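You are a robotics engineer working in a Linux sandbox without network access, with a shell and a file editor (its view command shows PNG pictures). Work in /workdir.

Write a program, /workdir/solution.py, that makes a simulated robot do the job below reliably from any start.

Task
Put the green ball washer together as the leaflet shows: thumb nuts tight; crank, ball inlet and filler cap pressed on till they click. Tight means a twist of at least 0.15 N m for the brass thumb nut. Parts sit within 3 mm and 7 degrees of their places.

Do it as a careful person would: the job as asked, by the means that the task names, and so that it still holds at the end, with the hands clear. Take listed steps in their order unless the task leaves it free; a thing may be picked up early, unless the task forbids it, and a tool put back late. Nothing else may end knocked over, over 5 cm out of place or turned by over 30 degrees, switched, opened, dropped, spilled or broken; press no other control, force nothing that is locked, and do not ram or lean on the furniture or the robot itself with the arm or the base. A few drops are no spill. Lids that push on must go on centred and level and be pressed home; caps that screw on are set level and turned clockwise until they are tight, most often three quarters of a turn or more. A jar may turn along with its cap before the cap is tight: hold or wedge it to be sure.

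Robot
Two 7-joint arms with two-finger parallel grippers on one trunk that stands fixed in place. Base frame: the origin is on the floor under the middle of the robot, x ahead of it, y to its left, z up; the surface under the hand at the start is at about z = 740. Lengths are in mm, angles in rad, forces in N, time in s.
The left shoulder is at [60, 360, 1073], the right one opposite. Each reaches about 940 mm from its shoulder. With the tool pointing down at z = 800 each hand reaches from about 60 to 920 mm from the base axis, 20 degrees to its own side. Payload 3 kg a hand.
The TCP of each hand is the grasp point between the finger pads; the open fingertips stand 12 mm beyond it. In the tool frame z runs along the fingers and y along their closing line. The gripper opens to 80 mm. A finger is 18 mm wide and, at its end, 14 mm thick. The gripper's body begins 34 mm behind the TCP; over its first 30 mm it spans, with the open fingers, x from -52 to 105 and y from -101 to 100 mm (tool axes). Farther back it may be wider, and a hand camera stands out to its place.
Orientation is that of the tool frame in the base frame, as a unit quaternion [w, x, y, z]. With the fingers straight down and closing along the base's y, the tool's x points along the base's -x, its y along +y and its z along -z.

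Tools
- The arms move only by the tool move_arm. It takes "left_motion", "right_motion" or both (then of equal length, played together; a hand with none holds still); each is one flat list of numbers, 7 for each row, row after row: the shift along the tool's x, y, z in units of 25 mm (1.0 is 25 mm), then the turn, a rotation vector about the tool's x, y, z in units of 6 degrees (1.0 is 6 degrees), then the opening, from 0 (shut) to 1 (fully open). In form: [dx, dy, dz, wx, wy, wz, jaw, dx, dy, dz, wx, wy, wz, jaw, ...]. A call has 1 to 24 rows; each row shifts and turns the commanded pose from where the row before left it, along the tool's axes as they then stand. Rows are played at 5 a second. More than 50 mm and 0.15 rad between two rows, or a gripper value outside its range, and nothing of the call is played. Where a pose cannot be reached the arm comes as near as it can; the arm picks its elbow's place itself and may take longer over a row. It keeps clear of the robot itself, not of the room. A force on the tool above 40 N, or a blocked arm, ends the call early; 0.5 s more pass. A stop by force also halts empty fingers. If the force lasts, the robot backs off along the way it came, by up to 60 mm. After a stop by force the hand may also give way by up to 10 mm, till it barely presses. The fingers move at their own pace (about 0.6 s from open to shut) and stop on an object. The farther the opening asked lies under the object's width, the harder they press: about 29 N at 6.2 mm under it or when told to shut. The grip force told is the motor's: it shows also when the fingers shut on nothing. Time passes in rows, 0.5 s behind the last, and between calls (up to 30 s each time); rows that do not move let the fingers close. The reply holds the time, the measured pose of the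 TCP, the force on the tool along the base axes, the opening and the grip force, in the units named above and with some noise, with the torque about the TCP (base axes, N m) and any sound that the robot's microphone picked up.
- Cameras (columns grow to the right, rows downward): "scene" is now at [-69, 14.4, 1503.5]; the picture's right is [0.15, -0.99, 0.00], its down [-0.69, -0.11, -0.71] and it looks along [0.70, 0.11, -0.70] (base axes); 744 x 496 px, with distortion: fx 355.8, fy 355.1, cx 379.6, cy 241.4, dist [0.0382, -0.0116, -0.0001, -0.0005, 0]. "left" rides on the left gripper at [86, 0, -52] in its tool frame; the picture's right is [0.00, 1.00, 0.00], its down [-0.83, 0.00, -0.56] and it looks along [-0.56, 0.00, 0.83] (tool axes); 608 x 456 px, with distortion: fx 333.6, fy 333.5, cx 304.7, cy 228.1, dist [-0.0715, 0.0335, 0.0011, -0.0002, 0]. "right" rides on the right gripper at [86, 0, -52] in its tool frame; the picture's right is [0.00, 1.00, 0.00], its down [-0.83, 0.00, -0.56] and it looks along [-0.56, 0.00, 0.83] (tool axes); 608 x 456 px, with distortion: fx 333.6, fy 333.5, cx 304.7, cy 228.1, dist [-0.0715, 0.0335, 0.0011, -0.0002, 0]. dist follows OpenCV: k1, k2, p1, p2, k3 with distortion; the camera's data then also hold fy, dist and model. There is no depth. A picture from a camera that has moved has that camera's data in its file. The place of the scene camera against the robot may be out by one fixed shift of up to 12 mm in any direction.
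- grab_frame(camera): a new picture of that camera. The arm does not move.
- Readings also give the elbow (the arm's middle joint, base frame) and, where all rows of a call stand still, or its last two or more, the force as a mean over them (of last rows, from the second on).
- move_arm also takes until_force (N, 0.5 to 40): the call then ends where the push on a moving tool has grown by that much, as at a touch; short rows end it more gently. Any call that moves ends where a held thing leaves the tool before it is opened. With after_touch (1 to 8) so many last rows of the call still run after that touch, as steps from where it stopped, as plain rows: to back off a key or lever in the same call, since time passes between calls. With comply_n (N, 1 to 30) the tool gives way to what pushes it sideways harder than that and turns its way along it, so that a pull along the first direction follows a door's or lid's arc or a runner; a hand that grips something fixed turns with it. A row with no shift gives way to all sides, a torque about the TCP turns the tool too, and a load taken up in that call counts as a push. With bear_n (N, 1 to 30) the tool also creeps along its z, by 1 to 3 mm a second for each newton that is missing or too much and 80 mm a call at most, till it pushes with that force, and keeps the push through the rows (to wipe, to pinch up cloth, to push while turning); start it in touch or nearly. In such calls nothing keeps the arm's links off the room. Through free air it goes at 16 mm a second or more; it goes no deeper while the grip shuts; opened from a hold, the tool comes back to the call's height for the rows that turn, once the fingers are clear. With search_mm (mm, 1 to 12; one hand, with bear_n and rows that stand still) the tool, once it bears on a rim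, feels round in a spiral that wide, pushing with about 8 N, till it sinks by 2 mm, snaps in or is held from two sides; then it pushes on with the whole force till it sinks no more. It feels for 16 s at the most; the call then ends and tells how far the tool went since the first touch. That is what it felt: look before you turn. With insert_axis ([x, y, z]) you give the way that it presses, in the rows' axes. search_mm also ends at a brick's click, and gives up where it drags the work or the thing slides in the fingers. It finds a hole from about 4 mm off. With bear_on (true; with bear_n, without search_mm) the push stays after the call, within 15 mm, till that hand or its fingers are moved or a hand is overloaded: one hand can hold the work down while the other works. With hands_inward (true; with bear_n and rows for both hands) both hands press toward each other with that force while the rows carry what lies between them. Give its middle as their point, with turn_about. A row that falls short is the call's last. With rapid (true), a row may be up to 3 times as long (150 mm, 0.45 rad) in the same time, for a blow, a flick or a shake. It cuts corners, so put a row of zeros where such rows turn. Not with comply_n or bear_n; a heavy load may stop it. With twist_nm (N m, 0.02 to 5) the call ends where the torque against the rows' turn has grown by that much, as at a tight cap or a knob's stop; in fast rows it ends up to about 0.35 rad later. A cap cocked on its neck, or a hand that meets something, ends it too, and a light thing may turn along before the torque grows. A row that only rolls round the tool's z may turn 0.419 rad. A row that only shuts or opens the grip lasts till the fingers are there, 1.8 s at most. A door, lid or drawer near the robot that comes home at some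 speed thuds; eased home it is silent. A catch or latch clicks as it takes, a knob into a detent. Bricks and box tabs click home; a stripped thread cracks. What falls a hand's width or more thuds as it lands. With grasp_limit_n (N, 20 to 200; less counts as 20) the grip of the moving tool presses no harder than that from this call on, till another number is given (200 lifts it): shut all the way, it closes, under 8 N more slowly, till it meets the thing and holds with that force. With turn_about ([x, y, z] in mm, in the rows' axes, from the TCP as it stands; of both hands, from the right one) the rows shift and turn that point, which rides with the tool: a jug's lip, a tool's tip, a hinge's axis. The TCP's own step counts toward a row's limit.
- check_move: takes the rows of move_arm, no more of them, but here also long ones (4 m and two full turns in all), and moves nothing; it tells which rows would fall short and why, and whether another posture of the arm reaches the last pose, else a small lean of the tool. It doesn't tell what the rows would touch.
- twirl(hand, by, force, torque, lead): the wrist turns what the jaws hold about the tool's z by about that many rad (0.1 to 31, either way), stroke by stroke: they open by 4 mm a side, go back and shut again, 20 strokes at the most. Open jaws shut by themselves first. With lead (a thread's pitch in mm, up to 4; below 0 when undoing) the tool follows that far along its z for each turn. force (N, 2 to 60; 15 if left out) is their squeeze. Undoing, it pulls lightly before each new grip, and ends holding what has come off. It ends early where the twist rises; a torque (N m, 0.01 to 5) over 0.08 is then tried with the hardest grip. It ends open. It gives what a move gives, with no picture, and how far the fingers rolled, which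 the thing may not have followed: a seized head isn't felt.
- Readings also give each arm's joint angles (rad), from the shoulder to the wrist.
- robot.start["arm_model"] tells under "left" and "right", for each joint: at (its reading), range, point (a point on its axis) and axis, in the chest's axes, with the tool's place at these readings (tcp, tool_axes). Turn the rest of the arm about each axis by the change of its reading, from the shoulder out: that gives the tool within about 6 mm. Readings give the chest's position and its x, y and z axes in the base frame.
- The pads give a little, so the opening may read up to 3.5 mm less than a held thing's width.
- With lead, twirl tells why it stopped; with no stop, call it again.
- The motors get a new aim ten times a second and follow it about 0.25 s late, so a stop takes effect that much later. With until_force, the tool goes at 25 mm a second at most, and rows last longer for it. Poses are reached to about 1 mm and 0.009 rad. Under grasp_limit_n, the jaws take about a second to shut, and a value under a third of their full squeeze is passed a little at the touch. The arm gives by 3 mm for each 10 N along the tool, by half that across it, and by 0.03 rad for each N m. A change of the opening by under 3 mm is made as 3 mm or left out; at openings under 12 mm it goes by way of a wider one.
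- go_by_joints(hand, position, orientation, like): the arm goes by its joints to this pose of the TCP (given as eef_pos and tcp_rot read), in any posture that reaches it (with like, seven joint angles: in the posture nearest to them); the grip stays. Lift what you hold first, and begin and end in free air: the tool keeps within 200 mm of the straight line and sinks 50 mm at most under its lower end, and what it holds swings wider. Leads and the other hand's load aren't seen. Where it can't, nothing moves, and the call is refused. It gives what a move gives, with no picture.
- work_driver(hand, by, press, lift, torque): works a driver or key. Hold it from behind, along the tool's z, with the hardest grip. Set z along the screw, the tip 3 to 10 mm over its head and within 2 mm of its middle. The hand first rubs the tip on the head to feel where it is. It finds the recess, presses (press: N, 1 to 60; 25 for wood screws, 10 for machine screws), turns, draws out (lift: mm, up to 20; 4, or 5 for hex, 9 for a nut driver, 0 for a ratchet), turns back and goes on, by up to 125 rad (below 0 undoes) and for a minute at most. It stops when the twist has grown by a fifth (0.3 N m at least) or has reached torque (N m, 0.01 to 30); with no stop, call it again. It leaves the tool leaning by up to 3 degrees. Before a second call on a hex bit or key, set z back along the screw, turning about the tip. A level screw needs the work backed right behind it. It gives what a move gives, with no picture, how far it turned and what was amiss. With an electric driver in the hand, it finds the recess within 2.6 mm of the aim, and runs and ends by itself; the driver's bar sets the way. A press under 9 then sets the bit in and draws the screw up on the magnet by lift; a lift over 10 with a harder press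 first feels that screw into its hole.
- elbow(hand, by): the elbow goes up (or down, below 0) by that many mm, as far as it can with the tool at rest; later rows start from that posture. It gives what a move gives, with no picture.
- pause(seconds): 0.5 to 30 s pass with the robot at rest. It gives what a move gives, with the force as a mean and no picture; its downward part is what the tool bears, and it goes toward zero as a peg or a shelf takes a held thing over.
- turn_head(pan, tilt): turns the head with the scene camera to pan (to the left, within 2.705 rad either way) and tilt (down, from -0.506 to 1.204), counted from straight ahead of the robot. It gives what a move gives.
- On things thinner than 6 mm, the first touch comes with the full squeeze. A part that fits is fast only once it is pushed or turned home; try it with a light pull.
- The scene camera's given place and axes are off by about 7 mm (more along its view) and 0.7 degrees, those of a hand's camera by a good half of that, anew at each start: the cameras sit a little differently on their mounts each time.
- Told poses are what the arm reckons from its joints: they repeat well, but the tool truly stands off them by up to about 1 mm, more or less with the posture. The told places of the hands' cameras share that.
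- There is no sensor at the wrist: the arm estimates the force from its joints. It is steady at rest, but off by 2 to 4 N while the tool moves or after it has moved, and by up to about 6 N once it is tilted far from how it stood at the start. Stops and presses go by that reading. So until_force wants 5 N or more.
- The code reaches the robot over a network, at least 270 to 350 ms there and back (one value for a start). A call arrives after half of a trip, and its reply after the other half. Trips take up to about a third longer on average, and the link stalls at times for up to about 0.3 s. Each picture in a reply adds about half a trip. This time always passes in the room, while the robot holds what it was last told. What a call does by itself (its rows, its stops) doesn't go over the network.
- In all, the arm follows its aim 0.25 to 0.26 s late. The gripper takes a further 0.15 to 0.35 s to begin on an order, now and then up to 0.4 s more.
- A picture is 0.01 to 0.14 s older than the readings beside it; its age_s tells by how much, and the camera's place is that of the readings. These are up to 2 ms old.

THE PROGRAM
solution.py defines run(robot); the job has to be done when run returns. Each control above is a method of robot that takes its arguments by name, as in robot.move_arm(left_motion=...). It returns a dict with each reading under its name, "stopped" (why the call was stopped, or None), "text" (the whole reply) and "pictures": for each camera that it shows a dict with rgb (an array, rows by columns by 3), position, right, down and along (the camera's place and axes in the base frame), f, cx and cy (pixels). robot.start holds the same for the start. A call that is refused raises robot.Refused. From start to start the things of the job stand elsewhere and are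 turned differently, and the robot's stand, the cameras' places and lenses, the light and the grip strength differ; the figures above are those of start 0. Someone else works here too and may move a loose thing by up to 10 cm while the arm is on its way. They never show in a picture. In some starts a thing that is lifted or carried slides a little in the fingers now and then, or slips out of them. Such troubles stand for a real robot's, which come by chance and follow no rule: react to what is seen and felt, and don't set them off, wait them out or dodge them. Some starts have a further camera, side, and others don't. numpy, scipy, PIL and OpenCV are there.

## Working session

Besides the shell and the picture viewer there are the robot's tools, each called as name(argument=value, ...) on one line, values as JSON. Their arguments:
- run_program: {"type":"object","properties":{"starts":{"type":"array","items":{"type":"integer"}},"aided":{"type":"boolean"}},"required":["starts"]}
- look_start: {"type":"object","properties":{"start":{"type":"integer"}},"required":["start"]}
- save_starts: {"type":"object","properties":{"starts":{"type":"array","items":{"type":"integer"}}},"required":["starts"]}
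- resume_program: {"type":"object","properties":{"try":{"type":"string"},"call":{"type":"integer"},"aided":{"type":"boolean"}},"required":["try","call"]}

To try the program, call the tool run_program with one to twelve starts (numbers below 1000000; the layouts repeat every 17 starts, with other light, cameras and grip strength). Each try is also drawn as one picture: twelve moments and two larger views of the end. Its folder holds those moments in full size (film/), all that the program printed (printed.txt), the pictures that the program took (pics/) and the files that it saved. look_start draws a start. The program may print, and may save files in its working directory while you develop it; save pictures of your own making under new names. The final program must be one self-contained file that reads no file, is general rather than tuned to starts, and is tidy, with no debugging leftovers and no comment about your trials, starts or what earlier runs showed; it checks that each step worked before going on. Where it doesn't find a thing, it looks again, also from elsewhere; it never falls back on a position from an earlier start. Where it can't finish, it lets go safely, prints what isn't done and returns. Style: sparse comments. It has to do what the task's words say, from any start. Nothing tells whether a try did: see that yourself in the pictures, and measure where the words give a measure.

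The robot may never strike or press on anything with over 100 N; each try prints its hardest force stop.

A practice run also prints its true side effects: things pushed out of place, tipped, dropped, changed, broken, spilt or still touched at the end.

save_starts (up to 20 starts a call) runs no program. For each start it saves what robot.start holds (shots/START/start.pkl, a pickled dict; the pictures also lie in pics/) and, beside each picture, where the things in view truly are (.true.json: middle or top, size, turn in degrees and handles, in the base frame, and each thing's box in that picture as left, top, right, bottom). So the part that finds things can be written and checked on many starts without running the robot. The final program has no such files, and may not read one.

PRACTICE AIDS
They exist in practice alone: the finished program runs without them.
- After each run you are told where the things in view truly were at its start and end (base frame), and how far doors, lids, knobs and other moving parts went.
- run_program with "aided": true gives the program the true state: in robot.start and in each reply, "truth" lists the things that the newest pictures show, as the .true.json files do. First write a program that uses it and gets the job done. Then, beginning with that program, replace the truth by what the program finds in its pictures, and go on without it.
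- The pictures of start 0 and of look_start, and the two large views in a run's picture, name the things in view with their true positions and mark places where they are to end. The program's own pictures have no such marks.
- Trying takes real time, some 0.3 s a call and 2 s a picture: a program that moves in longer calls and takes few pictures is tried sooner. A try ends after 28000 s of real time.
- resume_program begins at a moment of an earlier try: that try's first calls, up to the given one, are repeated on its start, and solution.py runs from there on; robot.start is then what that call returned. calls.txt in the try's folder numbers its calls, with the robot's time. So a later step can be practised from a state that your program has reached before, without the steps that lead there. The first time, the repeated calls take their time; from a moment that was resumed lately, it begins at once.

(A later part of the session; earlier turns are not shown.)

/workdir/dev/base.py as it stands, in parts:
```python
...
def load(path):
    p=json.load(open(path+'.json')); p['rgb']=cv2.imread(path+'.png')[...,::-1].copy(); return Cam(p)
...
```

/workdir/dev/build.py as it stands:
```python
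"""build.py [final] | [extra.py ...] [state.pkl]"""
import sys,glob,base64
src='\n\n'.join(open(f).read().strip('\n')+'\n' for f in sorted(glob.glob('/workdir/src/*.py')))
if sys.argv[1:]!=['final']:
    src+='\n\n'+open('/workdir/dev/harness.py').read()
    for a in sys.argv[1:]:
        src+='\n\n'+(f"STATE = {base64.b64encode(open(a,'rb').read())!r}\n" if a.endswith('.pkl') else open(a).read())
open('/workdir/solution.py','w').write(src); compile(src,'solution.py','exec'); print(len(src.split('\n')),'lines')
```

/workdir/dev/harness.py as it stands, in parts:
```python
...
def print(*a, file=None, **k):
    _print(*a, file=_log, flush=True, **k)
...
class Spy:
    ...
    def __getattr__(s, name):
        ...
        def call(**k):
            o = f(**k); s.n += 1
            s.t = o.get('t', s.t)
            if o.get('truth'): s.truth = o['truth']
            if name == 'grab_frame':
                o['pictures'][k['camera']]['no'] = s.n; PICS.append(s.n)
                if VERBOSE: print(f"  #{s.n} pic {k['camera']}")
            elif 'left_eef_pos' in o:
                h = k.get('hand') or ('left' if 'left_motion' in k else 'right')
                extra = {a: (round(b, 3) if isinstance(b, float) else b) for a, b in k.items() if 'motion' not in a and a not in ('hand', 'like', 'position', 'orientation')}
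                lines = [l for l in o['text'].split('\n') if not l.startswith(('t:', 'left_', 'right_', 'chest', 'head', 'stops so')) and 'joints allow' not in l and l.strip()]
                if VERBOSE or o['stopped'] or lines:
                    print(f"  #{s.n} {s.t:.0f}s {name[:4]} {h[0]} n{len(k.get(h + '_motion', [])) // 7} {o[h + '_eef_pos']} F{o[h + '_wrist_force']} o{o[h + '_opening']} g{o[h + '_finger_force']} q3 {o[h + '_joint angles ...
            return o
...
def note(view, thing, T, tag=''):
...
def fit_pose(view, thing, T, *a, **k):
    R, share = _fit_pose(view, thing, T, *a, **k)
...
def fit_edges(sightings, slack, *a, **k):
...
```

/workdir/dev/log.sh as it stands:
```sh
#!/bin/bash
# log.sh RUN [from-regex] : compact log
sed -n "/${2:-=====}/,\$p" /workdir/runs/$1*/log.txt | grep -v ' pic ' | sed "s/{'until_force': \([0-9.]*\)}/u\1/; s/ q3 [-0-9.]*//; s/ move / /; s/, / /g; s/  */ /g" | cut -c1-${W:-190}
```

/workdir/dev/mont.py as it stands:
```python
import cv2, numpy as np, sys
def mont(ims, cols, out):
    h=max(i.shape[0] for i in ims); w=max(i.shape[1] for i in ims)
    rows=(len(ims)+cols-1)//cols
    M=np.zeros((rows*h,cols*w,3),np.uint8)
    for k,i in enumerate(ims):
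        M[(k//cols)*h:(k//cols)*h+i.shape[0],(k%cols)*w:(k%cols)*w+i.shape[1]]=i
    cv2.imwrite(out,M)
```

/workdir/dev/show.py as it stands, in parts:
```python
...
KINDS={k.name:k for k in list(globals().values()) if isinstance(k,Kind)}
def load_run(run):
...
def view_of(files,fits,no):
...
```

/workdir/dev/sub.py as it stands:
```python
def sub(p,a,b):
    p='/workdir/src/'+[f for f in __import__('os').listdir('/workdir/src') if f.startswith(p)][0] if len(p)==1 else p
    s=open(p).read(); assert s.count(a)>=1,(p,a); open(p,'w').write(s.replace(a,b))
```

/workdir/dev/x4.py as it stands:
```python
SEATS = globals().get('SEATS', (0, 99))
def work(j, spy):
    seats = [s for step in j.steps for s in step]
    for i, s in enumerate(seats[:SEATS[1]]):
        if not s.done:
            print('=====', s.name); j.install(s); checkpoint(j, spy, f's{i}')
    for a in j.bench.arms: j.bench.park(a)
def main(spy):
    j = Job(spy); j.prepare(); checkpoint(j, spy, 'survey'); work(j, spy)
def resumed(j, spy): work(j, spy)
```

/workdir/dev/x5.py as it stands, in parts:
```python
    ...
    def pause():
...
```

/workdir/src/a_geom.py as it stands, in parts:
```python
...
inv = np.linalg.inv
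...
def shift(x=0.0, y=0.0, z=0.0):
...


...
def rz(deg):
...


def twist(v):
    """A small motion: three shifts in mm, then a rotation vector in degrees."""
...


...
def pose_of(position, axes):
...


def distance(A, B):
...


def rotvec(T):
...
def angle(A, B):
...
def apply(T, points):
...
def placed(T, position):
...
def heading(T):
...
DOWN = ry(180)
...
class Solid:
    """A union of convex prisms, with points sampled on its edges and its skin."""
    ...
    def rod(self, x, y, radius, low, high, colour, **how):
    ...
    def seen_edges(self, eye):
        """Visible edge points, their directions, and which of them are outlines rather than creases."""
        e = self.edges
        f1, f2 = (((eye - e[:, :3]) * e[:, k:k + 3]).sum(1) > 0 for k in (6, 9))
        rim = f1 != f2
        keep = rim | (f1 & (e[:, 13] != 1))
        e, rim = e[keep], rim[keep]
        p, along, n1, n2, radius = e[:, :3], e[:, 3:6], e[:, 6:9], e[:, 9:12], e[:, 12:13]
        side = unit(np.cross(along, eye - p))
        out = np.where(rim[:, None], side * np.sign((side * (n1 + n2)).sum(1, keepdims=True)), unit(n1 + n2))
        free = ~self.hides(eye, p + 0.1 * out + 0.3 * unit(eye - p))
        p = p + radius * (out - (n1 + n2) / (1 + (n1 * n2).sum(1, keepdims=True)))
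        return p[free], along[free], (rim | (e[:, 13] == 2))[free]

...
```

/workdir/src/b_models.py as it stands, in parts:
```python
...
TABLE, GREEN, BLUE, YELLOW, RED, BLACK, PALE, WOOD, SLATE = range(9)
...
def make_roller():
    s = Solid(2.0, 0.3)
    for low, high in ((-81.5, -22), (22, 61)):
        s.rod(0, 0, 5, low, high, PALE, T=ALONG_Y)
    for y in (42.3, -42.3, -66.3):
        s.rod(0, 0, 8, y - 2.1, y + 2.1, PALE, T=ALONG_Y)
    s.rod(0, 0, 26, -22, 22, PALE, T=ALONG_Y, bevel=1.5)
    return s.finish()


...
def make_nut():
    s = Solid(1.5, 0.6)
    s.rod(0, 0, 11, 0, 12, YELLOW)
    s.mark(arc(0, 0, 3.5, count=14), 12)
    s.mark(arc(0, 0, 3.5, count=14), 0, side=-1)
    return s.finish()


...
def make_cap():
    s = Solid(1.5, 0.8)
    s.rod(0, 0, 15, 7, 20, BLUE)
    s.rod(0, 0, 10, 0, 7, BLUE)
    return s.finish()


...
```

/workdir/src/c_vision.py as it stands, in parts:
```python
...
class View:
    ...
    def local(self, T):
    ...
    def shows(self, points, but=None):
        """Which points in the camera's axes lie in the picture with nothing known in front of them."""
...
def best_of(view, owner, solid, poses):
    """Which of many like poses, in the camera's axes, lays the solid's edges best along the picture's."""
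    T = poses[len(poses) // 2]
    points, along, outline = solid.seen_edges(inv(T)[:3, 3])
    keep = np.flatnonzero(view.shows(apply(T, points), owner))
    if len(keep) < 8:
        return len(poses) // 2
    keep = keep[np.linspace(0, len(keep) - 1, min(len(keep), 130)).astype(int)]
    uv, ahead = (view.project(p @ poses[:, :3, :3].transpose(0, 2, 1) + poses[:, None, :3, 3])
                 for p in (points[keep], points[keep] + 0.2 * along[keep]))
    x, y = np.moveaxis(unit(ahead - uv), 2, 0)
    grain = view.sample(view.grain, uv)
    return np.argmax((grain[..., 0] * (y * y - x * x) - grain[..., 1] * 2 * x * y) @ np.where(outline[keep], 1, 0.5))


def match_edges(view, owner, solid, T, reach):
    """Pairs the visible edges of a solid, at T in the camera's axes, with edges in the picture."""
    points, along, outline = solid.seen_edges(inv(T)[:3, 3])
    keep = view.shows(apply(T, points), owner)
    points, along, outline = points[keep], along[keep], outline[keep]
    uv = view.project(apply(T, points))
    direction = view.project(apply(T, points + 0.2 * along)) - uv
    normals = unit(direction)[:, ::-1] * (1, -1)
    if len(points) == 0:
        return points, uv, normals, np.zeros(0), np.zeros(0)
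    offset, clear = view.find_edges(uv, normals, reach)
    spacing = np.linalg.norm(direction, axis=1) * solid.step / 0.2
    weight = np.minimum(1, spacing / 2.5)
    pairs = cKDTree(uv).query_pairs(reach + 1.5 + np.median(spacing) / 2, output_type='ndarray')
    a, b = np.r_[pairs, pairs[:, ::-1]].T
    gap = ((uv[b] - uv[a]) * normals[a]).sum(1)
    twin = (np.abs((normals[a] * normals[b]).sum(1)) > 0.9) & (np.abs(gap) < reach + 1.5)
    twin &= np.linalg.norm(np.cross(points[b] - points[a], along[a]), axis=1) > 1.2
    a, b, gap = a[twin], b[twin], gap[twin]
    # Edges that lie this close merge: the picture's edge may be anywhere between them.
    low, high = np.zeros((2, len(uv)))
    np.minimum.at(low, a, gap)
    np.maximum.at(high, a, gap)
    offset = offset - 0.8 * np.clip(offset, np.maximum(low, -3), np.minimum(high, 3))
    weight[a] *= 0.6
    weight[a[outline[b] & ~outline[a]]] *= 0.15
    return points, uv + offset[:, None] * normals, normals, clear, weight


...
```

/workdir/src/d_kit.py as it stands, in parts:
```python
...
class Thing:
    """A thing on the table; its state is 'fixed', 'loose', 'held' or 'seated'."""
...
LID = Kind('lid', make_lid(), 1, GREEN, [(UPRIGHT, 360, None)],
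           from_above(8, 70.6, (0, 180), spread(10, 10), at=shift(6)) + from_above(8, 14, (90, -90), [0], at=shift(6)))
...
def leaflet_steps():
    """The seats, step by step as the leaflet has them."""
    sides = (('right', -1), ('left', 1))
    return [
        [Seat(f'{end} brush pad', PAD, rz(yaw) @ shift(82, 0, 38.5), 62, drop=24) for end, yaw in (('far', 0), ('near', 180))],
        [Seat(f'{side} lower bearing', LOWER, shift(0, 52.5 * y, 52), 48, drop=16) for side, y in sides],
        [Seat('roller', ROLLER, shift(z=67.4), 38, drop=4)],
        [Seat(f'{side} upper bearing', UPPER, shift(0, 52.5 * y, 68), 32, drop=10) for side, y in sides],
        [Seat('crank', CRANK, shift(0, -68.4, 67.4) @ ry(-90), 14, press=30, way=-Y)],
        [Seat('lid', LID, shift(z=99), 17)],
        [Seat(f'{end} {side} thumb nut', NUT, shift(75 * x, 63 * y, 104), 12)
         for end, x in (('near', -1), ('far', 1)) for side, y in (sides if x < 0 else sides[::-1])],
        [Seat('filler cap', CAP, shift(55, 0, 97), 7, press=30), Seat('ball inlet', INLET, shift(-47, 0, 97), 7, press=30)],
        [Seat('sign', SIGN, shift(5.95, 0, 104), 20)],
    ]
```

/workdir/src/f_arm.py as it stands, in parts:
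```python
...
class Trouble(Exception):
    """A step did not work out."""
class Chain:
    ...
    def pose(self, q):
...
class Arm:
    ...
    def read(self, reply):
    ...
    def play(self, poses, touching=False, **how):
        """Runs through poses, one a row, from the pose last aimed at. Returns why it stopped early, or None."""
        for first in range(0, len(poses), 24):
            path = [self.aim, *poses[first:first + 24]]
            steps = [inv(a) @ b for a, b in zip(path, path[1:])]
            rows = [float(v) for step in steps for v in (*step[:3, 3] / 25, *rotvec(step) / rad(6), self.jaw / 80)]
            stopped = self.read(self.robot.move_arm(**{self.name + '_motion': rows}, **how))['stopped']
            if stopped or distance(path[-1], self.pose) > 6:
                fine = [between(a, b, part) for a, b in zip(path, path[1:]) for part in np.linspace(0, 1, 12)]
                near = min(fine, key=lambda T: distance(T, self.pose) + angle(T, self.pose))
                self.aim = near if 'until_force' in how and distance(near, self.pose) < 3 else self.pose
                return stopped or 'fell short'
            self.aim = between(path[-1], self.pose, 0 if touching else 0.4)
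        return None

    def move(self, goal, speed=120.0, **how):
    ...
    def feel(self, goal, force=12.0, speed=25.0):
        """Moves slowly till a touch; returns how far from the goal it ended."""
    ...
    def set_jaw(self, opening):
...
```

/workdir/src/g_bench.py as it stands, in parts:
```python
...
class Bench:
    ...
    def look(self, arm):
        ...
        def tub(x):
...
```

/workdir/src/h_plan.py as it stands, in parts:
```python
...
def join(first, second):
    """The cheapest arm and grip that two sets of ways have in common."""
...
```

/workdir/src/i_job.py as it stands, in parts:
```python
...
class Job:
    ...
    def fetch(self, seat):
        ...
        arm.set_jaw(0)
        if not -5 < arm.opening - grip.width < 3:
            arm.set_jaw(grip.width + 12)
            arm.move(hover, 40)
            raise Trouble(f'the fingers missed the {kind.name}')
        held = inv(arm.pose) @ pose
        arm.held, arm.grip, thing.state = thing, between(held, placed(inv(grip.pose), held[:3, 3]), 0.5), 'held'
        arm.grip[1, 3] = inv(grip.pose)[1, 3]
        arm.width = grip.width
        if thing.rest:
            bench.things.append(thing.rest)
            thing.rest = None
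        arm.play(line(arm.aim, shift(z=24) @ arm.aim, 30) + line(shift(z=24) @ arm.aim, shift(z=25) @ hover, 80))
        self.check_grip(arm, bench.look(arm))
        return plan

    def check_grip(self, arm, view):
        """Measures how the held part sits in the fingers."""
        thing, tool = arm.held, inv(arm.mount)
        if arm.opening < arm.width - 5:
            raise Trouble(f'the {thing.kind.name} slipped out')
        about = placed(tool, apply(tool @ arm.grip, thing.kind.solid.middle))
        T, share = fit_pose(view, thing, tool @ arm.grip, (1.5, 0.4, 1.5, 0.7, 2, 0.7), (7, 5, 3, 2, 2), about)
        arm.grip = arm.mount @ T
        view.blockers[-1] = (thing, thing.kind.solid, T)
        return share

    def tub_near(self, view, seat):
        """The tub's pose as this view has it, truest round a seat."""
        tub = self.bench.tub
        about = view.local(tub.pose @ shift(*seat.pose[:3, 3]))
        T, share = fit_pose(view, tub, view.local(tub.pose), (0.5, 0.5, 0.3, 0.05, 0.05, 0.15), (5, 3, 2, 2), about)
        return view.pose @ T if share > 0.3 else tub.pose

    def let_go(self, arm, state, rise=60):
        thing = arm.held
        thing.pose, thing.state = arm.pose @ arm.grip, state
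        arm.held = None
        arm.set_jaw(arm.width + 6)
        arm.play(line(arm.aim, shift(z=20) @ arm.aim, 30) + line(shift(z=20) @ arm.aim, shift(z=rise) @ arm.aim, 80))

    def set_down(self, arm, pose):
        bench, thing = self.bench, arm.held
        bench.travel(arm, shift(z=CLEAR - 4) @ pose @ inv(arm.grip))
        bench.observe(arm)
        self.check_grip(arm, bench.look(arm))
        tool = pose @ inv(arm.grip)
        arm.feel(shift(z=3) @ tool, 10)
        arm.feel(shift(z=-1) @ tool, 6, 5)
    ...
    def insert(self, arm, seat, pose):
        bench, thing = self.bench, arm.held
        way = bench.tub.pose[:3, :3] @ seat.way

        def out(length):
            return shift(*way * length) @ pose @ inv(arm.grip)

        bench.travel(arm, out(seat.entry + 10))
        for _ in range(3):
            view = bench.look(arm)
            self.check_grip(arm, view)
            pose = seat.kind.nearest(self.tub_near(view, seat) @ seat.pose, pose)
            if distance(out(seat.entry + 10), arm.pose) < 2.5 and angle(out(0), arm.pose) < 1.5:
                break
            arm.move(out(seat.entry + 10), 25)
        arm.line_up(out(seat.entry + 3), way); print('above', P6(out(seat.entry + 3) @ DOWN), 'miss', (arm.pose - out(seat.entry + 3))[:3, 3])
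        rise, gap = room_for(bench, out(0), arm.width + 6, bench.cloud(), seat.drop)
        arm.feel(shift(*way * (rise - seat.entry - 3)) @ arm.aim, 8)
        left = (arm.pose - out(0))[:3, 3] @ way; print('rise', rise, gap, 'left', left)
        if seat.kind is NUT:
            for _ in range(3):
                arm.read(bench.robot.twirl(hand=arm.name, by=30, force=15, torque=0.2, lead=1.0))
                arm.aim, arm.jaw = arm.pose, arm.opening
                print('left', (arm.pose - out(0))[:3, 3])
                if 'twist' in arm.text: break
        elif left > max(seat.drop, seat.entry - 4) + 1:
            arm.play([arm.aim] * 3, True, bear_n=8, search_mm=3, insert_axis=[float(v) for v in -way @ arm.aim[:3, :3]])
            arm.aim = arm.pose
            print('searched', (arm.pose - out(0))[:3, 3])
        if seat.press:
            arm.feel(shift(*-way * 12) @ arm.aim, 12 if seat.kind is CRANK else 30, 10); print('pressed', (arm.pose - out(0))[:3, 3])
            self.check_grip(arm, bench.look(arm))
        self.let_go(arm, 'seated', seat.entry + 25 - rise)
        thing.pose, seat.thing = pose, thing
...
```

View /workdir/v/a.png

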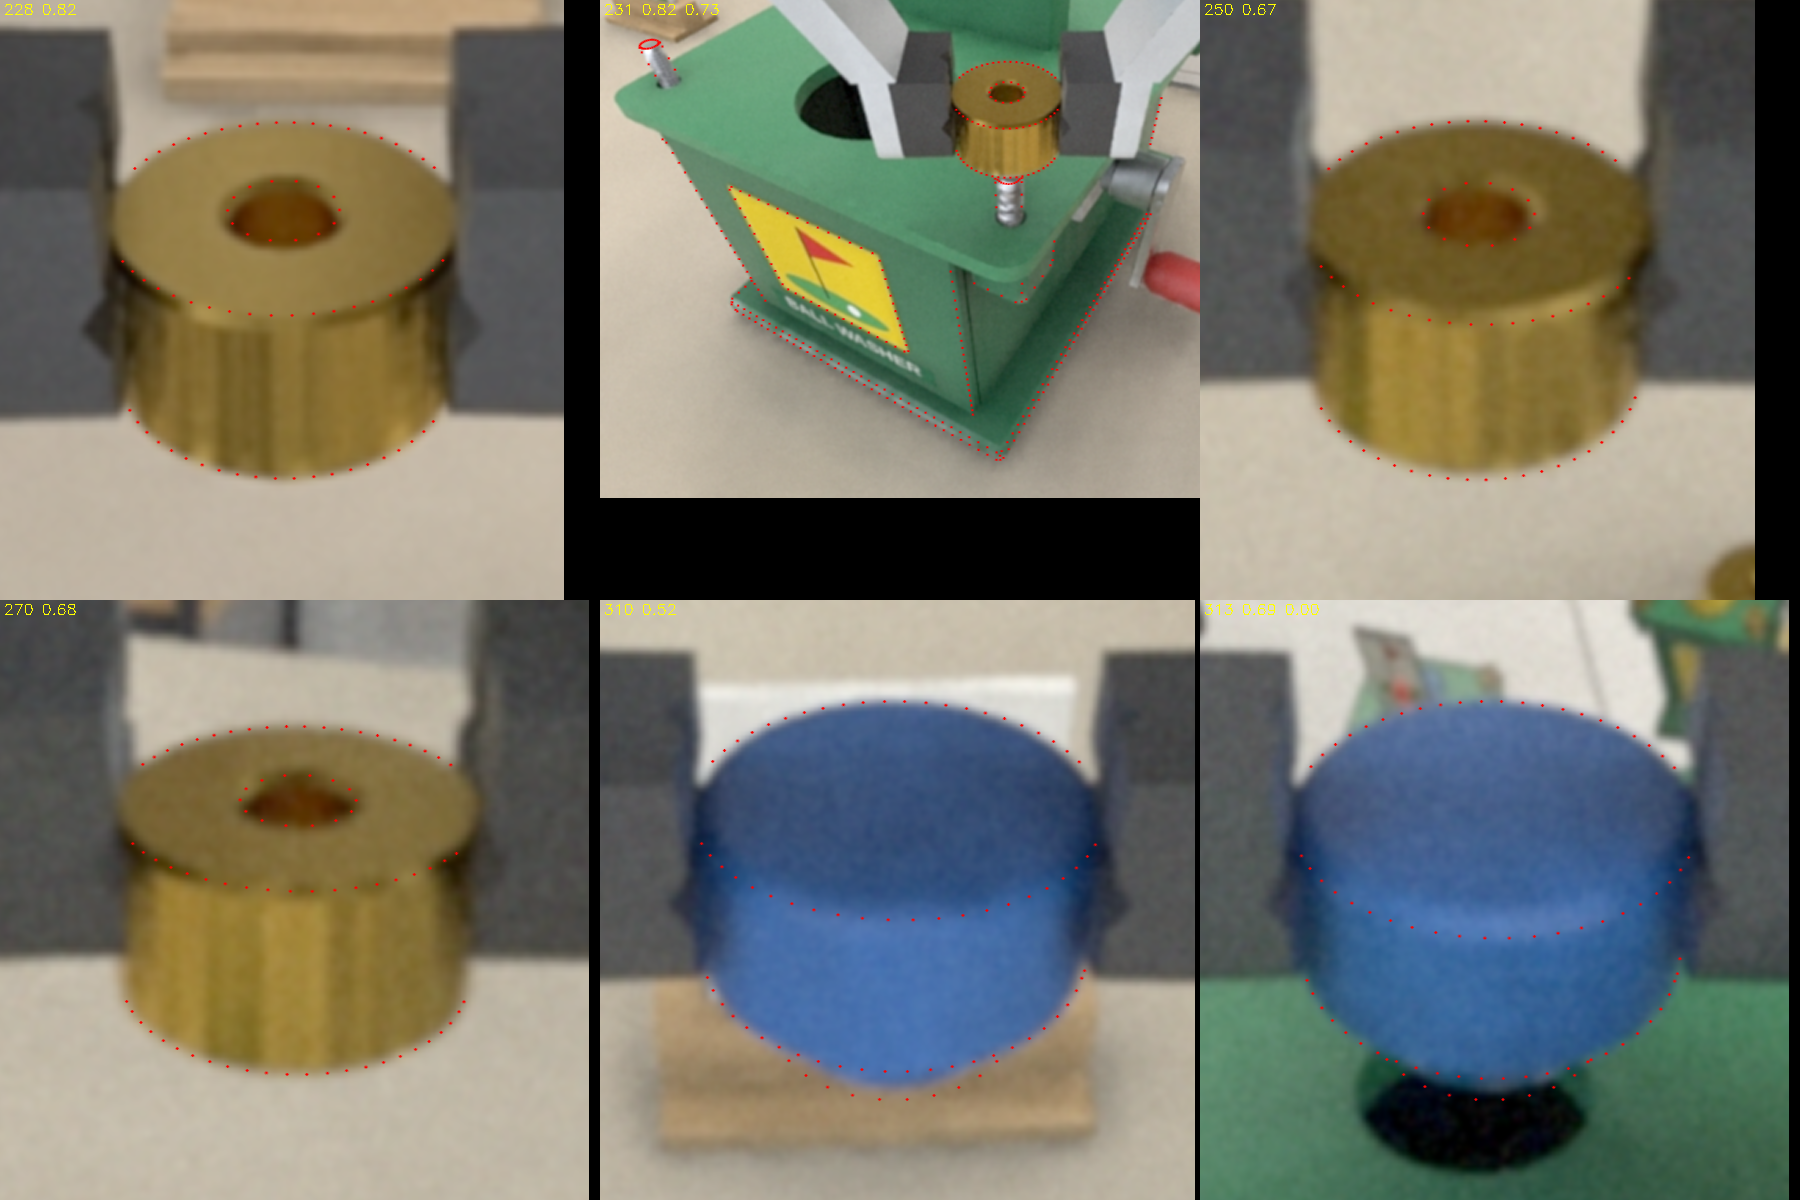

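```bash
cd /workdir; python3 - <<'E'
exec(open('dev/sub.py').read())
s=open('src/i_job.py').read()
i=s.index("    def check_grip"); k=s.index("    def let_go")
s=s[:i]+'''    def check_grip(self, arm, view):
        """Measures how the held part sits in the fingers, going by its known height in them."""
        thing, tool = arm.held, inv(arm.mount)
        if arm.opening < arm.width - 5:
            raise Trouble(f'the {thing.kind.name} slipped out')
        up = inv(view.pose)[:3, 2]
        about = pose_of(apply(tool @ arm.grip, thing.kind.solid.middle), np.c_[np.cross(tool[:3, 1], up), tool[:3, 1], up])
        T, share = fit_pose(view, thing, tool @ arm.grip, (1.5, 0.3, 0.03, 0.3, 0.5, 0.3), (7, 5, 3, 2, 2), about)
        arm.grip = arm.mount @ T
        view.blockers[-1] = (thing, thing.kind.solid, T)
        return share

    def tub_near(self, view, seat):
        """Brings the tub's pose up to date from a view, truest round a seat."""
        bench = self.bench
        about = bench.tub.pose @ shift(*seat.pose[:3, 3])
        bodies = [t for t in bench.things if t is bench.tub or t.kind is LID and t.state == 'seated']

        def moved(x):
            return about @ shift(*x[:2]) @ rz(x[2]) @ inv(about)

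        x, shares = fit_edges([(view, t, t.kind.solid, lambda x, t=t: view.local(moved(x) @ t.pose)) for t in bodies],
                              (2, 2, 0.5), (8, 5, 3, 2, 2))
        print('     washer', x, np.round(shares, 2))
        if max(shares) > 0.35:
            for thing in bench.things:
                if thing is bench.tub or thing.state == 'seated':
                    thing.pose = moved(x) @ thing.pose
                    note(view, thing, view.local(thing.pose)) if thing in bodies else None
        return bench.tub.pose

'''+s[k:]
s=s.replace("        arm.width = grip.width\n","        arm.width = grip.width\n        self.check_grip(arm, bench.look(arm))\n")
i=s.index("            for _ in range(3):\n                arm.read(bench.robot.twirl"); k=s.index("        elif left > max")
s=s[:i]+"            self.screw(arm, seat, pose)\n"+s[k:]
open('src/i_job.py','w').write(s)
sub('dev/harness.py',"""'s line as far along as the tool got\"""","""'s line, as far along as the tool got\"""")
sub('dev/harness.py',"o{o[h + '_opening']}","{'M' + str(o[h + '_moment']) if 'twist_nm' in k or name != 'move_arm' else ''} o{o[h + '_opening']}")
E
cat > dev/x7.py <<'E'
def screw(self, arm, seat, pose):
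    bench = self.bench
    def high(): return ((arm.pose @ arm.grip) - pose)[:3, 3]
    self.check_grip(arm, bench.look(arm)); print('high', high())
    if seat.name.startswith('near right'):
        for _ in range(2):
            arm.read(bench.robot.twirl(hand=arm.name, by=31, force=15, torque=0.2, lead=1.0))
            arm.aim, arm.jaw = arm.pose, arm.opening
            print('high', high())
            if 'nothing' in arm.text or 'hard' in arm.text or 'tight' in arm.text: break
        return
    axis = shift(*pose[:3, 3])
    def turned(T, deg, dz): return shift(z=dz) @ axis @ rz(deg) @ inv(axis) @ T
    for n in range(30):
        start = arm.aim
        stopped = arm.play([turned(start, -a, -a / 360) for a in np.arange(8, 97, 8)], True, twist_nm=0.2)
        print('high', high())
        if stopped:
            bench.robot.pause(seconds=0.5); break
        arm.set_jaw(30)
        if n < 2: bench.look(arm)
        arm.play([turned(start, -a, -96 / 360) for a in np.arange(88, -1, -8)], True)
        arm.set_jaw(0)
        if arm.opening < 15: break
Job.screw = screw
SEATS = (0, 11)
E
python3 dev/build.py dev/x7.py dev/x4.py runs/018_start0/state_0220_s8.pkl
```

```text
1703 lines
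```

resume_program(try="018_start0", call=220)

```text
start 0: the program ran to its end; ended at 692 s after 44 calls; force stops 0; side effects: none; picture: runs/019_start0/film.png
truly, at the start (base frame, mm): blue brush pad middle [805.0, 197.0, 770.0], turned -88.0 degrees; white lower bearing middle [603.0, -77.0, 748.0], turned -86.0 degrees; black upper bearing middle [662.0, -227.0, 756.0], turned -66.0 degrees; blue brush pad middle [902.0, 277.0, 770.0], turned -55.0 degrees; white lower bearing middle [785.0, -58.0, 748.0], turned -89.0 degrees; black upper bearing middle [825.0, -309.0, 756.0], turned -58.0 degrees; cream brush roller middle [805.0, -166.0, 772.0], turned 13.0 degrees; green washer lid middle [643.0, 258.0, 752.0], turned -91.0 degrees; white flag sign middle [799.0, 402.0, 780.0], turned -87.0 degrees; red-handled crank middle [642.0, -143.0, 750.0], turned -14.0 degrees; brass thumb nut middle [541.0, -214.0, 746.0], turned -89.0 degrees; brass thumb nut middle [586.0, -249.0, 746.0], turned -84.0 degrees; brass thumb nut middle [563.0, -158.0, 746.0], turned -107.0 degrees; brass thumb nut middle [601.0, -208.0, 746.0], turned -95.0 degrees; yellow ball inlet middle [589.0, 419.0, 755.0], turned -69.0 degrees; blue filler cap middle [688.0, 404.0, 750.0], turned -56.0 degrees
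truly, at the end (base frame, mm): blue brush pad middle [795.0, 50.0, 809.0], turned -90.0 degrees; white lower bearing middle [720.0, -3.0, 800.0], turned -90.0 degrees; black upper bearing middle [720.0, -2.0, 824.0], turned -89.0 degrees; white lower bearing middle [720.0, 103.0, 800.0], turned -90.0 degrees; cream brush roller middle [720.0, 41.0, 807.0], turned 180.0 degrees; green washer lid middle [719.0, 49.0, 853.0], turned -90.0 degrees; white flag sign middle [799.0, 402.0, 780.0], turned -87.0 degrees; red-handled crank middle [719.0, -44.0, 786.0], turned 4.0 degrees; brass thumb nut middle [645.0, -13.0, 852.0], turned 156.0 degrees; brass thumb nut middle [586.0, -249.0, 746.0], turned -84.0 degrees; brass thumb nut middle [642.0, 104.0, 855.0], turned 150.0 degrees; brass thumb nut middle [601.0, -208.0, 746.0], turned -95.0 degrees; yellow ball inlet middle [589.0, 419.0, 755.0], turned -69.0 degrees; blue filler cap middle [688.0, 404.0, 750.0], turned -56.0 degrees
END calls 264 robot time 692 real 211 cpu 3
```

```bash
cd /workdir; W=300 dev/log.sh 019 | grep -v 'observe\|spot ' | head -90
```

```text
===== near right thumb nut
PLAN near right thumb nut 1.1s cost 2.5 right w22 from [541.0 -215.0 740.1 | 0.0 0.0 15.0] to [644.0 -13.6 844.1 | 0.0 0.0 30.0] direct True tool [541.0 -215.0 755.1 | 0.0 -0.0 15.0] -> [644.0 -13.6 859.1 | 0.0 -0.0 30.0]
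 #221 485s l n23 [430.0 470.4 1018.8] F[-2.3 -0.7 0.5] o77.0 g0.0 
 #222 489s r n12 [540.2 -214.7 840.9] F[-0.1 -0.9 0.3] o33.9 g0.0 
 #224 490s r n1 [540.3 -214.9 840.9] F[-0.3 -1.0 0.7] o33.9 g0.1 
 #225 495s r n18 [539.8 -215.2 754.0] F[-0.5 -1.1 1.0] o33.9 g0.0 u10 
 #226 496s r n1 [539.7 -215.1 753.7] F[-0.9 -0.8 1.3] o20.4 g28.9 
 fit thumb nut [0.1 -0.1 0.0 | 0.0 0.3 -0.0] share 0.59 like 0.91
 #228 500s r n12 [540.6 -214.7 865.5] F[-1.1 -0.8 -2.1] o20.4 g29.0 
 fit thumb nut [0.0 -0.0 0.0 | -0.0 0.3 -0.0] share 0.58 like 0.88
 #230 505s r n13 [643.0 -13.7 898.6] F[-0.7 -0.9 -1.4] o20.4 g28.9 
 #231 506s r n4 [643.2 -13.5 880.3] F[0.2 -1.4 -0.9] o20.4 g29.0 u12.0 
 fit thumb nut [-0.2 -0.1 -0.0 | 0.0 0.3 -0.0] share 0.73 like 0.94
 washer [ 0.46 -0.04 0.02] [0.75 0.67]
 #233 508s r n2 [643.9 -13.5 872.5] F[0.2 -0.6 0.7] o20.4 g28.9 
above [644.0 -13.7 872.7 | 0.3 -0.8 29.9] miss [-0.05 0.23 -0.19]
 #234 510s r n3 [644.5 -13.3 864.2] F[0.7 0.7 -0.5] o19.9 g29.1 u8 stopped in row 3 (right hand): TOUCH
rise 0.0 0.0 left 6.507955657255252
 fit thumb nut [-0.3 0.0 -0.0 | -0.0 0.2 -0.0] share 0.61 like 0.93
high [0.22 0.31 6.5 ]
 #236 572s twir r n0 [644.8 -13.9 861.1] F[0.3 0.2 -0.9] M[0.18 0.21 0.12] o31.9 g0.0 {'by': 31 'force': 15 'torque': 0.2 'lead': 1.0} fingers rolled: 17.802 strokes: 7
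high [ 0.28 -0.23 3.4 ]
 #237 632s twir r n0 [644.7 -13.2 858.4] F[0.9 -1.8 1.1] M[0.34 0.14 0.04] o31.9 g0.0 {'by': 31 'force': 15 'torque': 0.2 'lead': 1.0} fingers rolled: 15.708 strokes: 6
high [0.21 0.32 0.7 ]
 #238 634s r n1 [644.7 -13.2 858.4] F[0.9 -1.9 1.1] o28.0 g0.1 
 #239 636s r n8 [645.0 -11.9 896.0] F[-0.3 0.5 -0.5] o28.0 g0.0 
 washer [-0.45 -0.46 0.02] [0. 0.84]
 fit thumb nut [0.7 0.2 0.0 | -1.7 0.2 0.1] share 0.97 like 0.49
===== near left thumb nut
PLAN near left thumb nut 0.9s cost 2.6 left w22 from [562.0 -158.9 740.1 | 0.0 0.0 -45.0] to [644.0 111.9 844.1 | 0.0 0.0 -30.0] direct True tool [562.0 -158.9 755.1 | -0.0 -0.0 -45.0] -> [644.0 111.9 859.1 | -0.0 -0.0 -30.0]
 #241 644s r n23 [431.4 -471.4 1019.4] F[-0.7 -0.5 0.1] o28.0 g0.0 
 #242 649s l n22 [562.6 -158.7 842.4] F[-0.9 -0.6 -0.5] o33.9 g0.0 
 #244 651s l n1 [561.4 -158.8 842.3] F[-1.6 -1.5 -0.8] o33.9 g0.0 
 #245 655s l n18 [561.3 -158.6 756.0] F[-2.3 -2.9 0.1] o33.9 g0.1 u10 
 #246 657s l n1 [561.2 -158.6 756.1] F[-2.4 -2.8 0.7] o19.9 g29.5 
 fit thumb nut [0.9 -0.1 0.0 | 0.0 0.2 -0.0] share 0.48 like 0.91
 #248 661s l n12 [562.5 -159.4 867.3] F[-2.3 0.3 0.0] o19.9 g29.0 
 fit thumb nut [0.1 0.1 0.0 | -0.0 0.2 -0.0] share 0.54 like 0.87
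 #250 665s l n15 [644.0 112.3 900.1] F[-1.3 -1.8 0.0] o19.9 g28.9 
 #251 667s l n4 [643.6 112.3 881.8] F[-1.9 0.0 1.8] o19.9 g29.0 u12.0 
 fit thumb nut [-0.5 0.0 -0.0 | 0.0 0.2 0.0] share 0.60 like 0.94
 washer [ 0.25 -0.44 -0.31] [0.62 0.7 ]
 #253 669s l n2 [643.8 111.7 874.9] F[-2.0 0.1 -0.3] o19.9 g28.7 
above [644.0 111.6 875.1 | -0.2 -0.6 -30.5] miss [-0.22 0.09 -0.19]
 #254 670s l n3 [644.4 111.4 871.6] F[-0.5 0.4 0.4] o19.9 g28.5 u8 stopped in row 3 (left hand): TOUCH
rise 0.0 3.961407 left 11.506579660555417
 fit thumb nut [-0.1 0.1 -0.0 | -0.0 -0.0 -0.0] share 0.62 like 0.94
high [ 0.31 -0.05 11.51]
 #256 675s l n12 [644.0 111.9 871.6] F[-2.3 -1.8 0.7] M[0.18 -0.22 0.05] o19.9 g28.9 {'twist_nm': 0.2} 
high [-0.26 0.23 11.5 ]
 #257 676s l n1 [643.9 111.8 871.6] F[-2.0 -1.8 0.4] o29.7 g0.1 
 #259 680s l n12 [644.3 111.5 871.3] F[-1.0 0.0 1.0] o29.7 g0.0 
 #260 682s l n1 [641.2 106.4 872.7] F[-7.7 -9.0 2.6] o11.5 g28.9 
 #261 684s l n1 [641.1 106.2 872.7] F[-1.5 -0.9 -0.4] o28.3 g0.0 
 #262 686s l n8 [643.7 111.3 909.0] F[-2.6 -2.1 -0.9] o28.3 g0.0 
 washer [-0.11 0.61 0.04] [0.69 0.72]
 fit thumb nut [-0.1 -0.1 -1.5 | 0.3 0.4 0.0] share 0.30 like 0.26
 #264 692s l n21 [428.9 471.3 1019.8] F[-2.1 -1.0 0.0] o28.3 g0.1 
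END calls 264 robot time 692 real 211 cpu 3
```

```bash
cd /workdir; python3 - <<'E'
exec(open('dev/sub.py').read())
sub('a','''"""Visible edge points, their directions, and which of them are outlines rather than creases."""''','''"""Visible edge points, their directions, and how rounded they look (0 for outlines and marks)."""''')
sub('a',"return p[free], along[free], (rim | (e[:, 13] == 2))[free]","return p[free], along[free], np.where(rim, 0, radius[:, 0])[free]")
sub('c',"    points, along, outline = solid.seen_edges(inv(T)[:3, 3])\n    keep = np.flat","    points, along, rounding = solid.seen_edges(inv(T)[:3, 3])\n    keep = np.flat")
sub('c',"np.where(outline[keep], 1, 0.5)","np.where(rounding[keep], 0.5, 1)")
sub('c',"""    points, along, outline = solid.seen_edges(inv(T)[:3, 3])
    keep = view.shows(apply(T, points), owner)
    points, along, outline = points[keep], along[keep], outline[keep]
""","""    points, along, rounding = solid.seen_edges(inv(T)[:3, 3])
    keep = view.shows(apply(T, points), owner)
    points, along, rounding, outline = points[keep], along[keep], rounding[keep], rounding[keep] == 0
""")
sub('c',"weight = np.minimum(1, spacing / 2.5)\n","weight = np.minimum(1, spacing / 2.5) / (1 + (rounding * view.focal[0] / apply(T, points)[:, 2]) ** 4)\n")
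E
cat > dev/inhand.py <<'E'
"""in-hand fits, free in x and z, from the logged first fit's start pose"""
exec(open('/workdir/dev/show.py').read().split("if __name__")[0])
import re
def inhand(run):
    files,fits=load_run(run); st=pickle.load(open(sorted(glob.glob(f'/workdir/runs/{run}*/state*'))[-1],'rb')) if 0 else None
    log=open(glob.glob(f'/workdir/runs/{run}*')[0]+'/log.txt').read().split('\n')
    out=[]; first=None
    for a,b in zip(log,log[1:]):
        if a.startswith('PLAN'): first=None
        m=re.match(r'  #(\d+) pic (\w+)',a); f=re.match(r'     fit ([a-z ]+) \[(.*)\|(.*)\]',b)
        if m and f and f[1]!='tub':
            no=int(m[1]); T=[x for x in fits if x[0]==no][0][2]; k=KINDS[f[1]]
            if first is None:
                d=np.array((f[2]+f[3]).split(),float); M=shift(*k.solid.middle); first=T@M@inv(twist(d))@inv(M); out.append([])
            out[-1].append((no,m[2],k,first))
    return files,fits,out
MOUNT=np.eye(4); MOUNT[:3,:3]=np.array([[0,1,0],[-.827,0,-.562],[-.562,0,.827]]).T; MOUNT[:3,3]=86.3,0,-51.6
if __name__=='__main__':
  for run in sys.argv[1:]:
    files,fits,out=inhand(run)
    for group in out:
        row=[]
        for no,hand,k,T in group:
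            v=view_of(files,fits,no); v.blockers=[(k.name if b[0]==k.name and distance(b[2],T)<12 else None,*b[1:]) for b in v.blockers]
            th=Thing(k,T,'held'); v.blockers=[b for b in v.blockers if b[0] is None]
            about=placed(inv(MOUNT),apply(T,k.solid.middle))
            R,sh=fit_pose(v,th,T,(3,.3,3,.3,3,.3),(5,3,2,2),about); d=inv(about)@R@inv(T)@about
            R2,sh2=fit_pose(v,th,T,(3,.3,.03,.3,.3,.3),(5,3,2,2),about); d2=inv(about)@R2@inv(T)@about
            row.append(f'#{no} {d[0,3]:.1f},{d[2,3]:.1f},{np.degrees(rotvec(d))[1]:.1f}°({sh:.2f}) x{d2[0,3]:.1f}({sh2:.2f})')
        print(k.name[-10:],hand[0],' | '.join(row))
E
export OMP_NUM_THREADS=1; python3 dev/inhand.py 018 019
```

```text
brush pad l #43 0.9,-0.9,-1.0°(0.85) x0.4(0.86) | #46 0.6,0.1,0.1°(0.89) x0.7(0.89)
brush pad l #59 -0.8,1.6,-0.2°(0.83) x0.9(0.59) | #63 0.7,0.4,0.0°(0.81) x1.1(0.81)
er bearing r #79 -1.4,0.8,0.5°(0.88) x-0.6(0.70) | #82 -0.4,0.1,0.6°(0.94) x-0.4(0.94)
er bearing r #98 -0.5,0.2,0.4°(0.50) x-0.2(0.49) | #102 -0.3,0.4,1.6°(0.48) x0.4(0.46)
er bearing l #117 0.9,-0.4,1.4°(0.86) x0.4(0.83) | #120 0.9,-0.2,0.8°(0.93) x0.5(0.93)
roller r #136 -1.2,1.1,-1.3°(0.79) x-0.4(0.54) | #139 -1.2,1.0,0.3°(0.85) x-0.3(0.41)
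er bearing r #154 -0.4,0.4,-0.8°(0.78) x-0.1(0.81) | #157 -0.0,0.1,0.4°(0.77) x0.1(0.74)
er bearing r #170 -0.5,0.5,-0.1°(0.68) x-0.1(0.63) | #173 -0.2,0.3,0.6°(0.70) x0.2(0.69)
crank r #186 -0.1,-0.4,1.6°(0.96) x-0.8(0.93) | #189 -0.3,-0.3,1.2°(0.87) x-0.7(0.89) | #194 1.0,-0.5,2.5°(0.73) x-0.3(0.68)
lid l #211 -2.0,0.3,0.1°(0.87) x-1.3(0.81) | #214 -1.9,0.2,0.1°(0.87) x-1.3(0.85)
thumb nut r #228 -2.0,1.2,-0.1°(0.82) x-0.7(0.45) | #231 -2.1,1.4,-1.5°(0.84) x-0.1(0.65) | #233 -2.1,1.4,-1.4°(0.86) x-0.2(0.76)
thumb nut l #250 -2.6,1.1,1.4°(0.82) x-0.4(0.49) | #253 -2.2,0.9,0.1°(0.88) x-0.7(0.66)
thumb nut l #270 -1.5,1.2,-0.1°(0.85) x-0.3(0.48) | #273 -1.4,1.1,-0.4°(0.86) x0.1(0.78)
thumb nut l #289 -2.2,1.0,-0.3°(0.73) x-1.1(0.58) | #292 -1.7,0.6,-0.4°(0.89) x-0.9(0.87)
filler cap l #310 -3.3,1.9,-0.9°(0.72) x0.1(0.49) | #313 -2.8,1.6,-0.8°(0.72) x0.2(0.44) | #315 -2.5,1.4,-0.4°(0.74) x0.2(0.45) | #320 -1.6,0.7,1.4°(0.81) x-1.2(0.46)
thumb nut r #227 -1.4,1.3,-1.0°(0.83) x0.5(0.64) | #229 -1.3,1.1,0.3°(0.79) x-0.1(0.46) | #232 -1.5,1.4,-1.3°(0.88) x0.3(0.70) | #235 -0.9,1.0,-0.4°(0.85) x0.6(0.76)
thumb nut l #247 -2.1,1.2,-0.5°(0.82) x-0.1(0.51) | #249 -2.1,1.1,0.5°(0.72) x-1.0(0.45) | #252 -1.8,1.0,-1.2°(0.85) x-0.4(0.78) | #255 -1.5,0.6,0.5°(0.84) x-0.5(0.70)
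```

```bash
cd /workdir; python3 - <<'E'
exec(open('dev/sub.py').read())
sub('b',"""    s = Solid(1.5, 0.6)
    s.rod(0, 0, 11,""","""    s = Solid(1.5, 1.2)
    s.rod(0, 0, 11,""")
sub('b',"s = Solid(1.5, 0.8)","s = Solid(1.5, 2.0)")
sub('b',"s.rod(0, 0, 26, -22, 22, PALE","s.rod(0, 0, 25.7, -22, 22, PALE")
sub('d',"LID, shift(z=99)","LID, shift(z=99.8)")
sub('d',"63 * y, 104)","63 * y, 104.8)")
sub('d',"shift(55, 0, 97)","shift(55, 0, 97.8)")
sub('d',"shift(-47, 0, 97)","shift(-47, 0, 97.8)")
sub('d',"shift(5.95, 0, 104)","shift(5.95, 0, 104.8)")
E
export OMP_NUM_THREADS=1; python3 dev/inhand.py 018 019 | grep 'nut\|cap\|roller'
cat > dev/x8.py <<'E'
def resumed(j, spy):
    b=j.bench; arm=b.arms[1]; seat=j.steps[6][0]; pose=b.tub.pose@seat.pose
    axis=shift(*pose[:3,3])
    def tool(yaw): return axis@shift(z=15.5)@rz(yaw)@DOWN
    arm.jaw=30; arm.move(shift(z=25)@tool(90),60); arm.feel(tool(90))
    for n in range(4):
        arm.set_jaw(0)
        for yaw in range(90,-90,-15):
            arm.play([tool(yaw-7.5),tool(yaw-15)],True); print('   Mz',arm.moment[2],'Fz',arm.force[2], arm.opening)
        o=spy.grab_frame(camera='right'); print([t for t in o.get('truth',[]) if 'nut' in t['name']])
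        arm.set_jaw(30); arm.play([tool(y) for y in range(-70,91,20)],True); print('   free Mz',arm.moment[2])
VERBOSE=0
E
ls runs/019*/*.pkl; python3 dev/build.py dev/x8.py runs/019_start0/state_0240_s9.pkl
```

```text
roller r #136 -1.1,0.9,0.4°(0.76) x-0.1(0.52) | #139 -1.1,1.0,0.3°(0.78) x-0.0(0.61)
thumb nut r #228 -0.3,0.0,-0.3°(0.86) x-0.3(0.79) | #231 -0.5,0.2,-1.9°(0.86) x-0.2(0.86) | #233 -0.5,0.2,-1.9°(0.86) x-0.1(0.86)
thumb nut l #250 -1.2,0.1,0.6°(0.82) x-1.0(0.82) | #253 -0.7,-0.1,-0.5°(0.84) x-0.9(0.84)
thumb nut l #270 -0.2,0.2,-0.7°(0.88) x0.1(0.92) | #273 0.1,0.0,-0.9°(0.86) x0.1(0.84)
thumb nut l #289 -1.0,0.1,-0.7°(0.75) x-0.7(0.67) | #292 -0.6,-0.1,-0.8°(0.93) x-0.8(0.87)
filler cap l #310 -0.9,0.2,-1.6°(0.72) x-0.8(0.71) | #313 -0.7,0.1,-1.7°(0.72) x-0.8(0.71) | #315 -0.3,-0.1,-1.3°(0.80) x-0.7(0.67) | #320 -0.7,0.0,-0.9°(0.89) x-0.6(0.89)
thumb nut r #227 0.1,0.2,-1.4°(0.82) x0.3(0.84) | #229 0.2,0.0,-0.3°(0.86) x0.3(0.82) | #232 -0.0,0.3,-1.8°(0.84) x0.4(0.79) | #235 0.7,-0.2,-0.8°(0.84) x0.5(0.86)
thumb nut l #247 -0.7,0.2,-1.1°(0.82) x-0.5(0.77) | #249 -0.8,0.2,-0.4°(0.74) x-0.6(0.72) | #252 -0.3,-0.0,-1.7°(0.86) x-0.3(0.86) | #255 0.0,-0.5,0.0°(0.81) x-0.7(0.84)
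runs/019_start0/fits.pkl
runs/019_start0/state_0240_s9.pkl
runs/019_start0/state_0263_s10.pkl
1677 lines
```

resume_program(try="019_start0", call=240, aided=true)

```text
start 0: the program ran to its end; ended at 643 s after 4 calls; force stops 0; side effects: none; picture: runs/020_start0/film.png
truly, at the start (base frame, mm): blue brush pad middle [805.0, 197.0, 770.0], turned -88.0 degrees; white lower bearing middle [603.0, -77.0, 748.0], turned -86.0 degrees; black upper bearing middle [662.0, -227.0, 756.0], turned -66.0 degrees; blue brush pad middle [902.0, 277.0, 770.0], turned -55.0 degrees; white lower bearing middle [785.0, -58.0, 748.0], turned -89.0 degrees; black upper bearing middle [825.0, -309.0, 756.0], turned -58.0 degrees; cream brush roller middle [805.0, -166.0, 772.0], turned 13.0 degrees; green washer lid middle [643.0, 258.0, 752.0], turned -91.0 degrees; white flag sign middle [799.0, 402.0, 780.0], turned -87.0 degrees; red-handled crank middle [642.0, -143.0, 750.0], turned -14.0 degrees; brass thumb nut middle [541.0, -214.0, 746.0], turned -89.0 degrees; brass thumb nut middle [586.0, -249.0, 746.0], turned -84.0 degrees; brass thumb nut middle [563.0, -158.0, 746.0], turned -107.0 degrees; brass thumb nut middle [601.0, -208.0, 746.0], turned -95.0 degrees; yellow ball inlet middle [589.0, 419.0, 755.0], turned -69.0 degrees; blue filler cap middle [688.0, 404.0, 750.0], turned -56.0 degrees
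truly, at the end (base frame, mm): blue brush pad middle [795.0, 50.0, 809.0], turned -90.0 degrees; blue brush pad middle [644.0, 50.0, 809.0], turned 89.0 degrees; cream brush roller middle [720.0, 41.0, 807.0], turned 180.0 degrees; green washer lid middle [719.0, 49.0, 853.0], turned -90.0 degrees; white flag sign middle [799.0, 402.0, 780.0], turned -87.0 degrees; brass thumb nut middle [645.0, -13.0, 852.0], turned 156.0 degrees; brass thumb nut middle [586.0, -249.0, 746.0], turned -84.0 degrees; brass thumb nut middle [563.0, -158.0, 746.0], turned -107.0 degrees; brass thumb nut middle [601.0, -208.0, 746.0], turned -95.0 degrees; yellow ball inlet middle [589.0, 419.0, 755.0], turned -69.0 degrees; blue filler cap middle [688.0, 404.0, 750.0], turned -56.0 degrees; green washer tub middle [720.0, 50.0, 798.0], turned -90.0 degrees; wooden roller rest middle [806.0, -155.0, 745.0], turned -77.0 degrees; leaflet middle [1016.0, -65.0, 873.0], turned -79.0 degrees
!! Traceback (most recent call last):
  File "solution.py", line 1653, in run
    resumed(obj, spy)
    ~~~~~~~^^^^^^^^^^
  File "solution.py", line 1670, in resumed
    arm.play([tool(yaw-7.5),tool(yaw-15)],True); print('   Mz',arm.moment[2],'Fz',arm.force[2], arm.opening)
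    ~~~~~~~~^^^^^^^^^^^^^^^^^^^^^^^^^^^^^^^^^^^
  File "solution.py", line 1019, in play
    stopped = self.read(self.robot.move_arm(**{self.name + '_motion': rows}, **how))['stopped']
                        ~~~~~~~~~~~~~~~~~~~^^^^^^^^^^^^^^^^^^^^^^^^^^^^^^^^^^^^^^^^
  File "solution.py", line 1573, in call
    o = f(**k); s.n += 1
           ~~~~~~~~~~~~^^
Refused: row 1 steps farther than a row can; nothing moved

END calls 243 robot time 642 real 2 cpu 0
```

```bash
cd /workdir; cat runs/020*/log.txt | tr -s ' ' | tr '\n' ';' | cut -c1-5000
```

```text
(no output)
```

```bash
cd /workdir; python3 - <<'E'
exec(open('dev/sub.py').read())
sub('f',"if stopped or distance(path[-1], self.pose) > 6:","if stopped or distance(path[-1], self.pose) > 6 or angle(path[-1], self.pose) > 5:")
sub('dev/x8.py',"arm.jaw=30; arm.move(shift(z=25)@tool(90),60); arm.feel(tool(90))","print(arm.joints, heading(arm.pose@DOWN)); arm.jaw=30; y=heading(arm.pose@DOWN)%360-360\n    arm.play([shift(z=38)@tool(a) for a in np.linspace(y,90,40)]); print(arm.joints); arm.feel(tool(90))")
sub('dev/x8.py',"for n in range(4)","for n in range(3)")
E
python3 - <<'E'
import pickle,sys
exec(open('/workdir/dev/lib.py').read())
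r=pickle.load(open('/workdir/shots/0/start.pkl','rb'))
for a in ('left','right'): print(a, r['arm_model'][a]['range'])
E
grep '#237\|#239' runs/019*/log.txt | cut -c1-100; cat runs/019*/pics/*_right.json | python3 -c "
import sys,re,json
s=sys.stdin.read(); d=json.loads('['+s.replace('}{','},{').replace('}\n{','},{')+']'); print(d[-1]['right'],d[-1]['along'])"
```

```text
left [[-2.86234, 2.86234], [-1.72788, 1.72788], [-2.86234, 2.86234], [0.10472, 3.03687], [-2.86234, 2.86234], [-0.57596, 3.12414], [-3.64774, 2.07694]]
right [[-2.86234, 2.86234], [-1.72788, 1.72788], [-2.86234, 2.86234], [0.10472, 3.03687], [-2.86234, 2.86234], [-0.57596, 3.12414], [-3.64774, 2.07694]]
  #237 632s twir r n0 [644.7, -13.2, 858.4] F[0.9, -1.8, 1.1] M[0.34, 0.14, 0.04] o31.9 g0.0 q3 -0.2
  #239 636s move r n8 [645.0, -11.9, 896.0] F[-0.3, 0.5, -0.5]  o28.0 g0.0 q3 -0.3  
[0.9996, -0.0279, 0.0057] [-0.0112, -0.5694, -0.822]
```

```bash
cd /workdir; sed -i 's/range(90,-90,-15)/range(90,-60,-15)/; s/range(-70,91,20)/range(-50,91,20)/' dev/x8.py; python3 dev/build.py dev/x8.py runs/019_start0/state_0240_s9.pkl
```

```text
1678 lines
```

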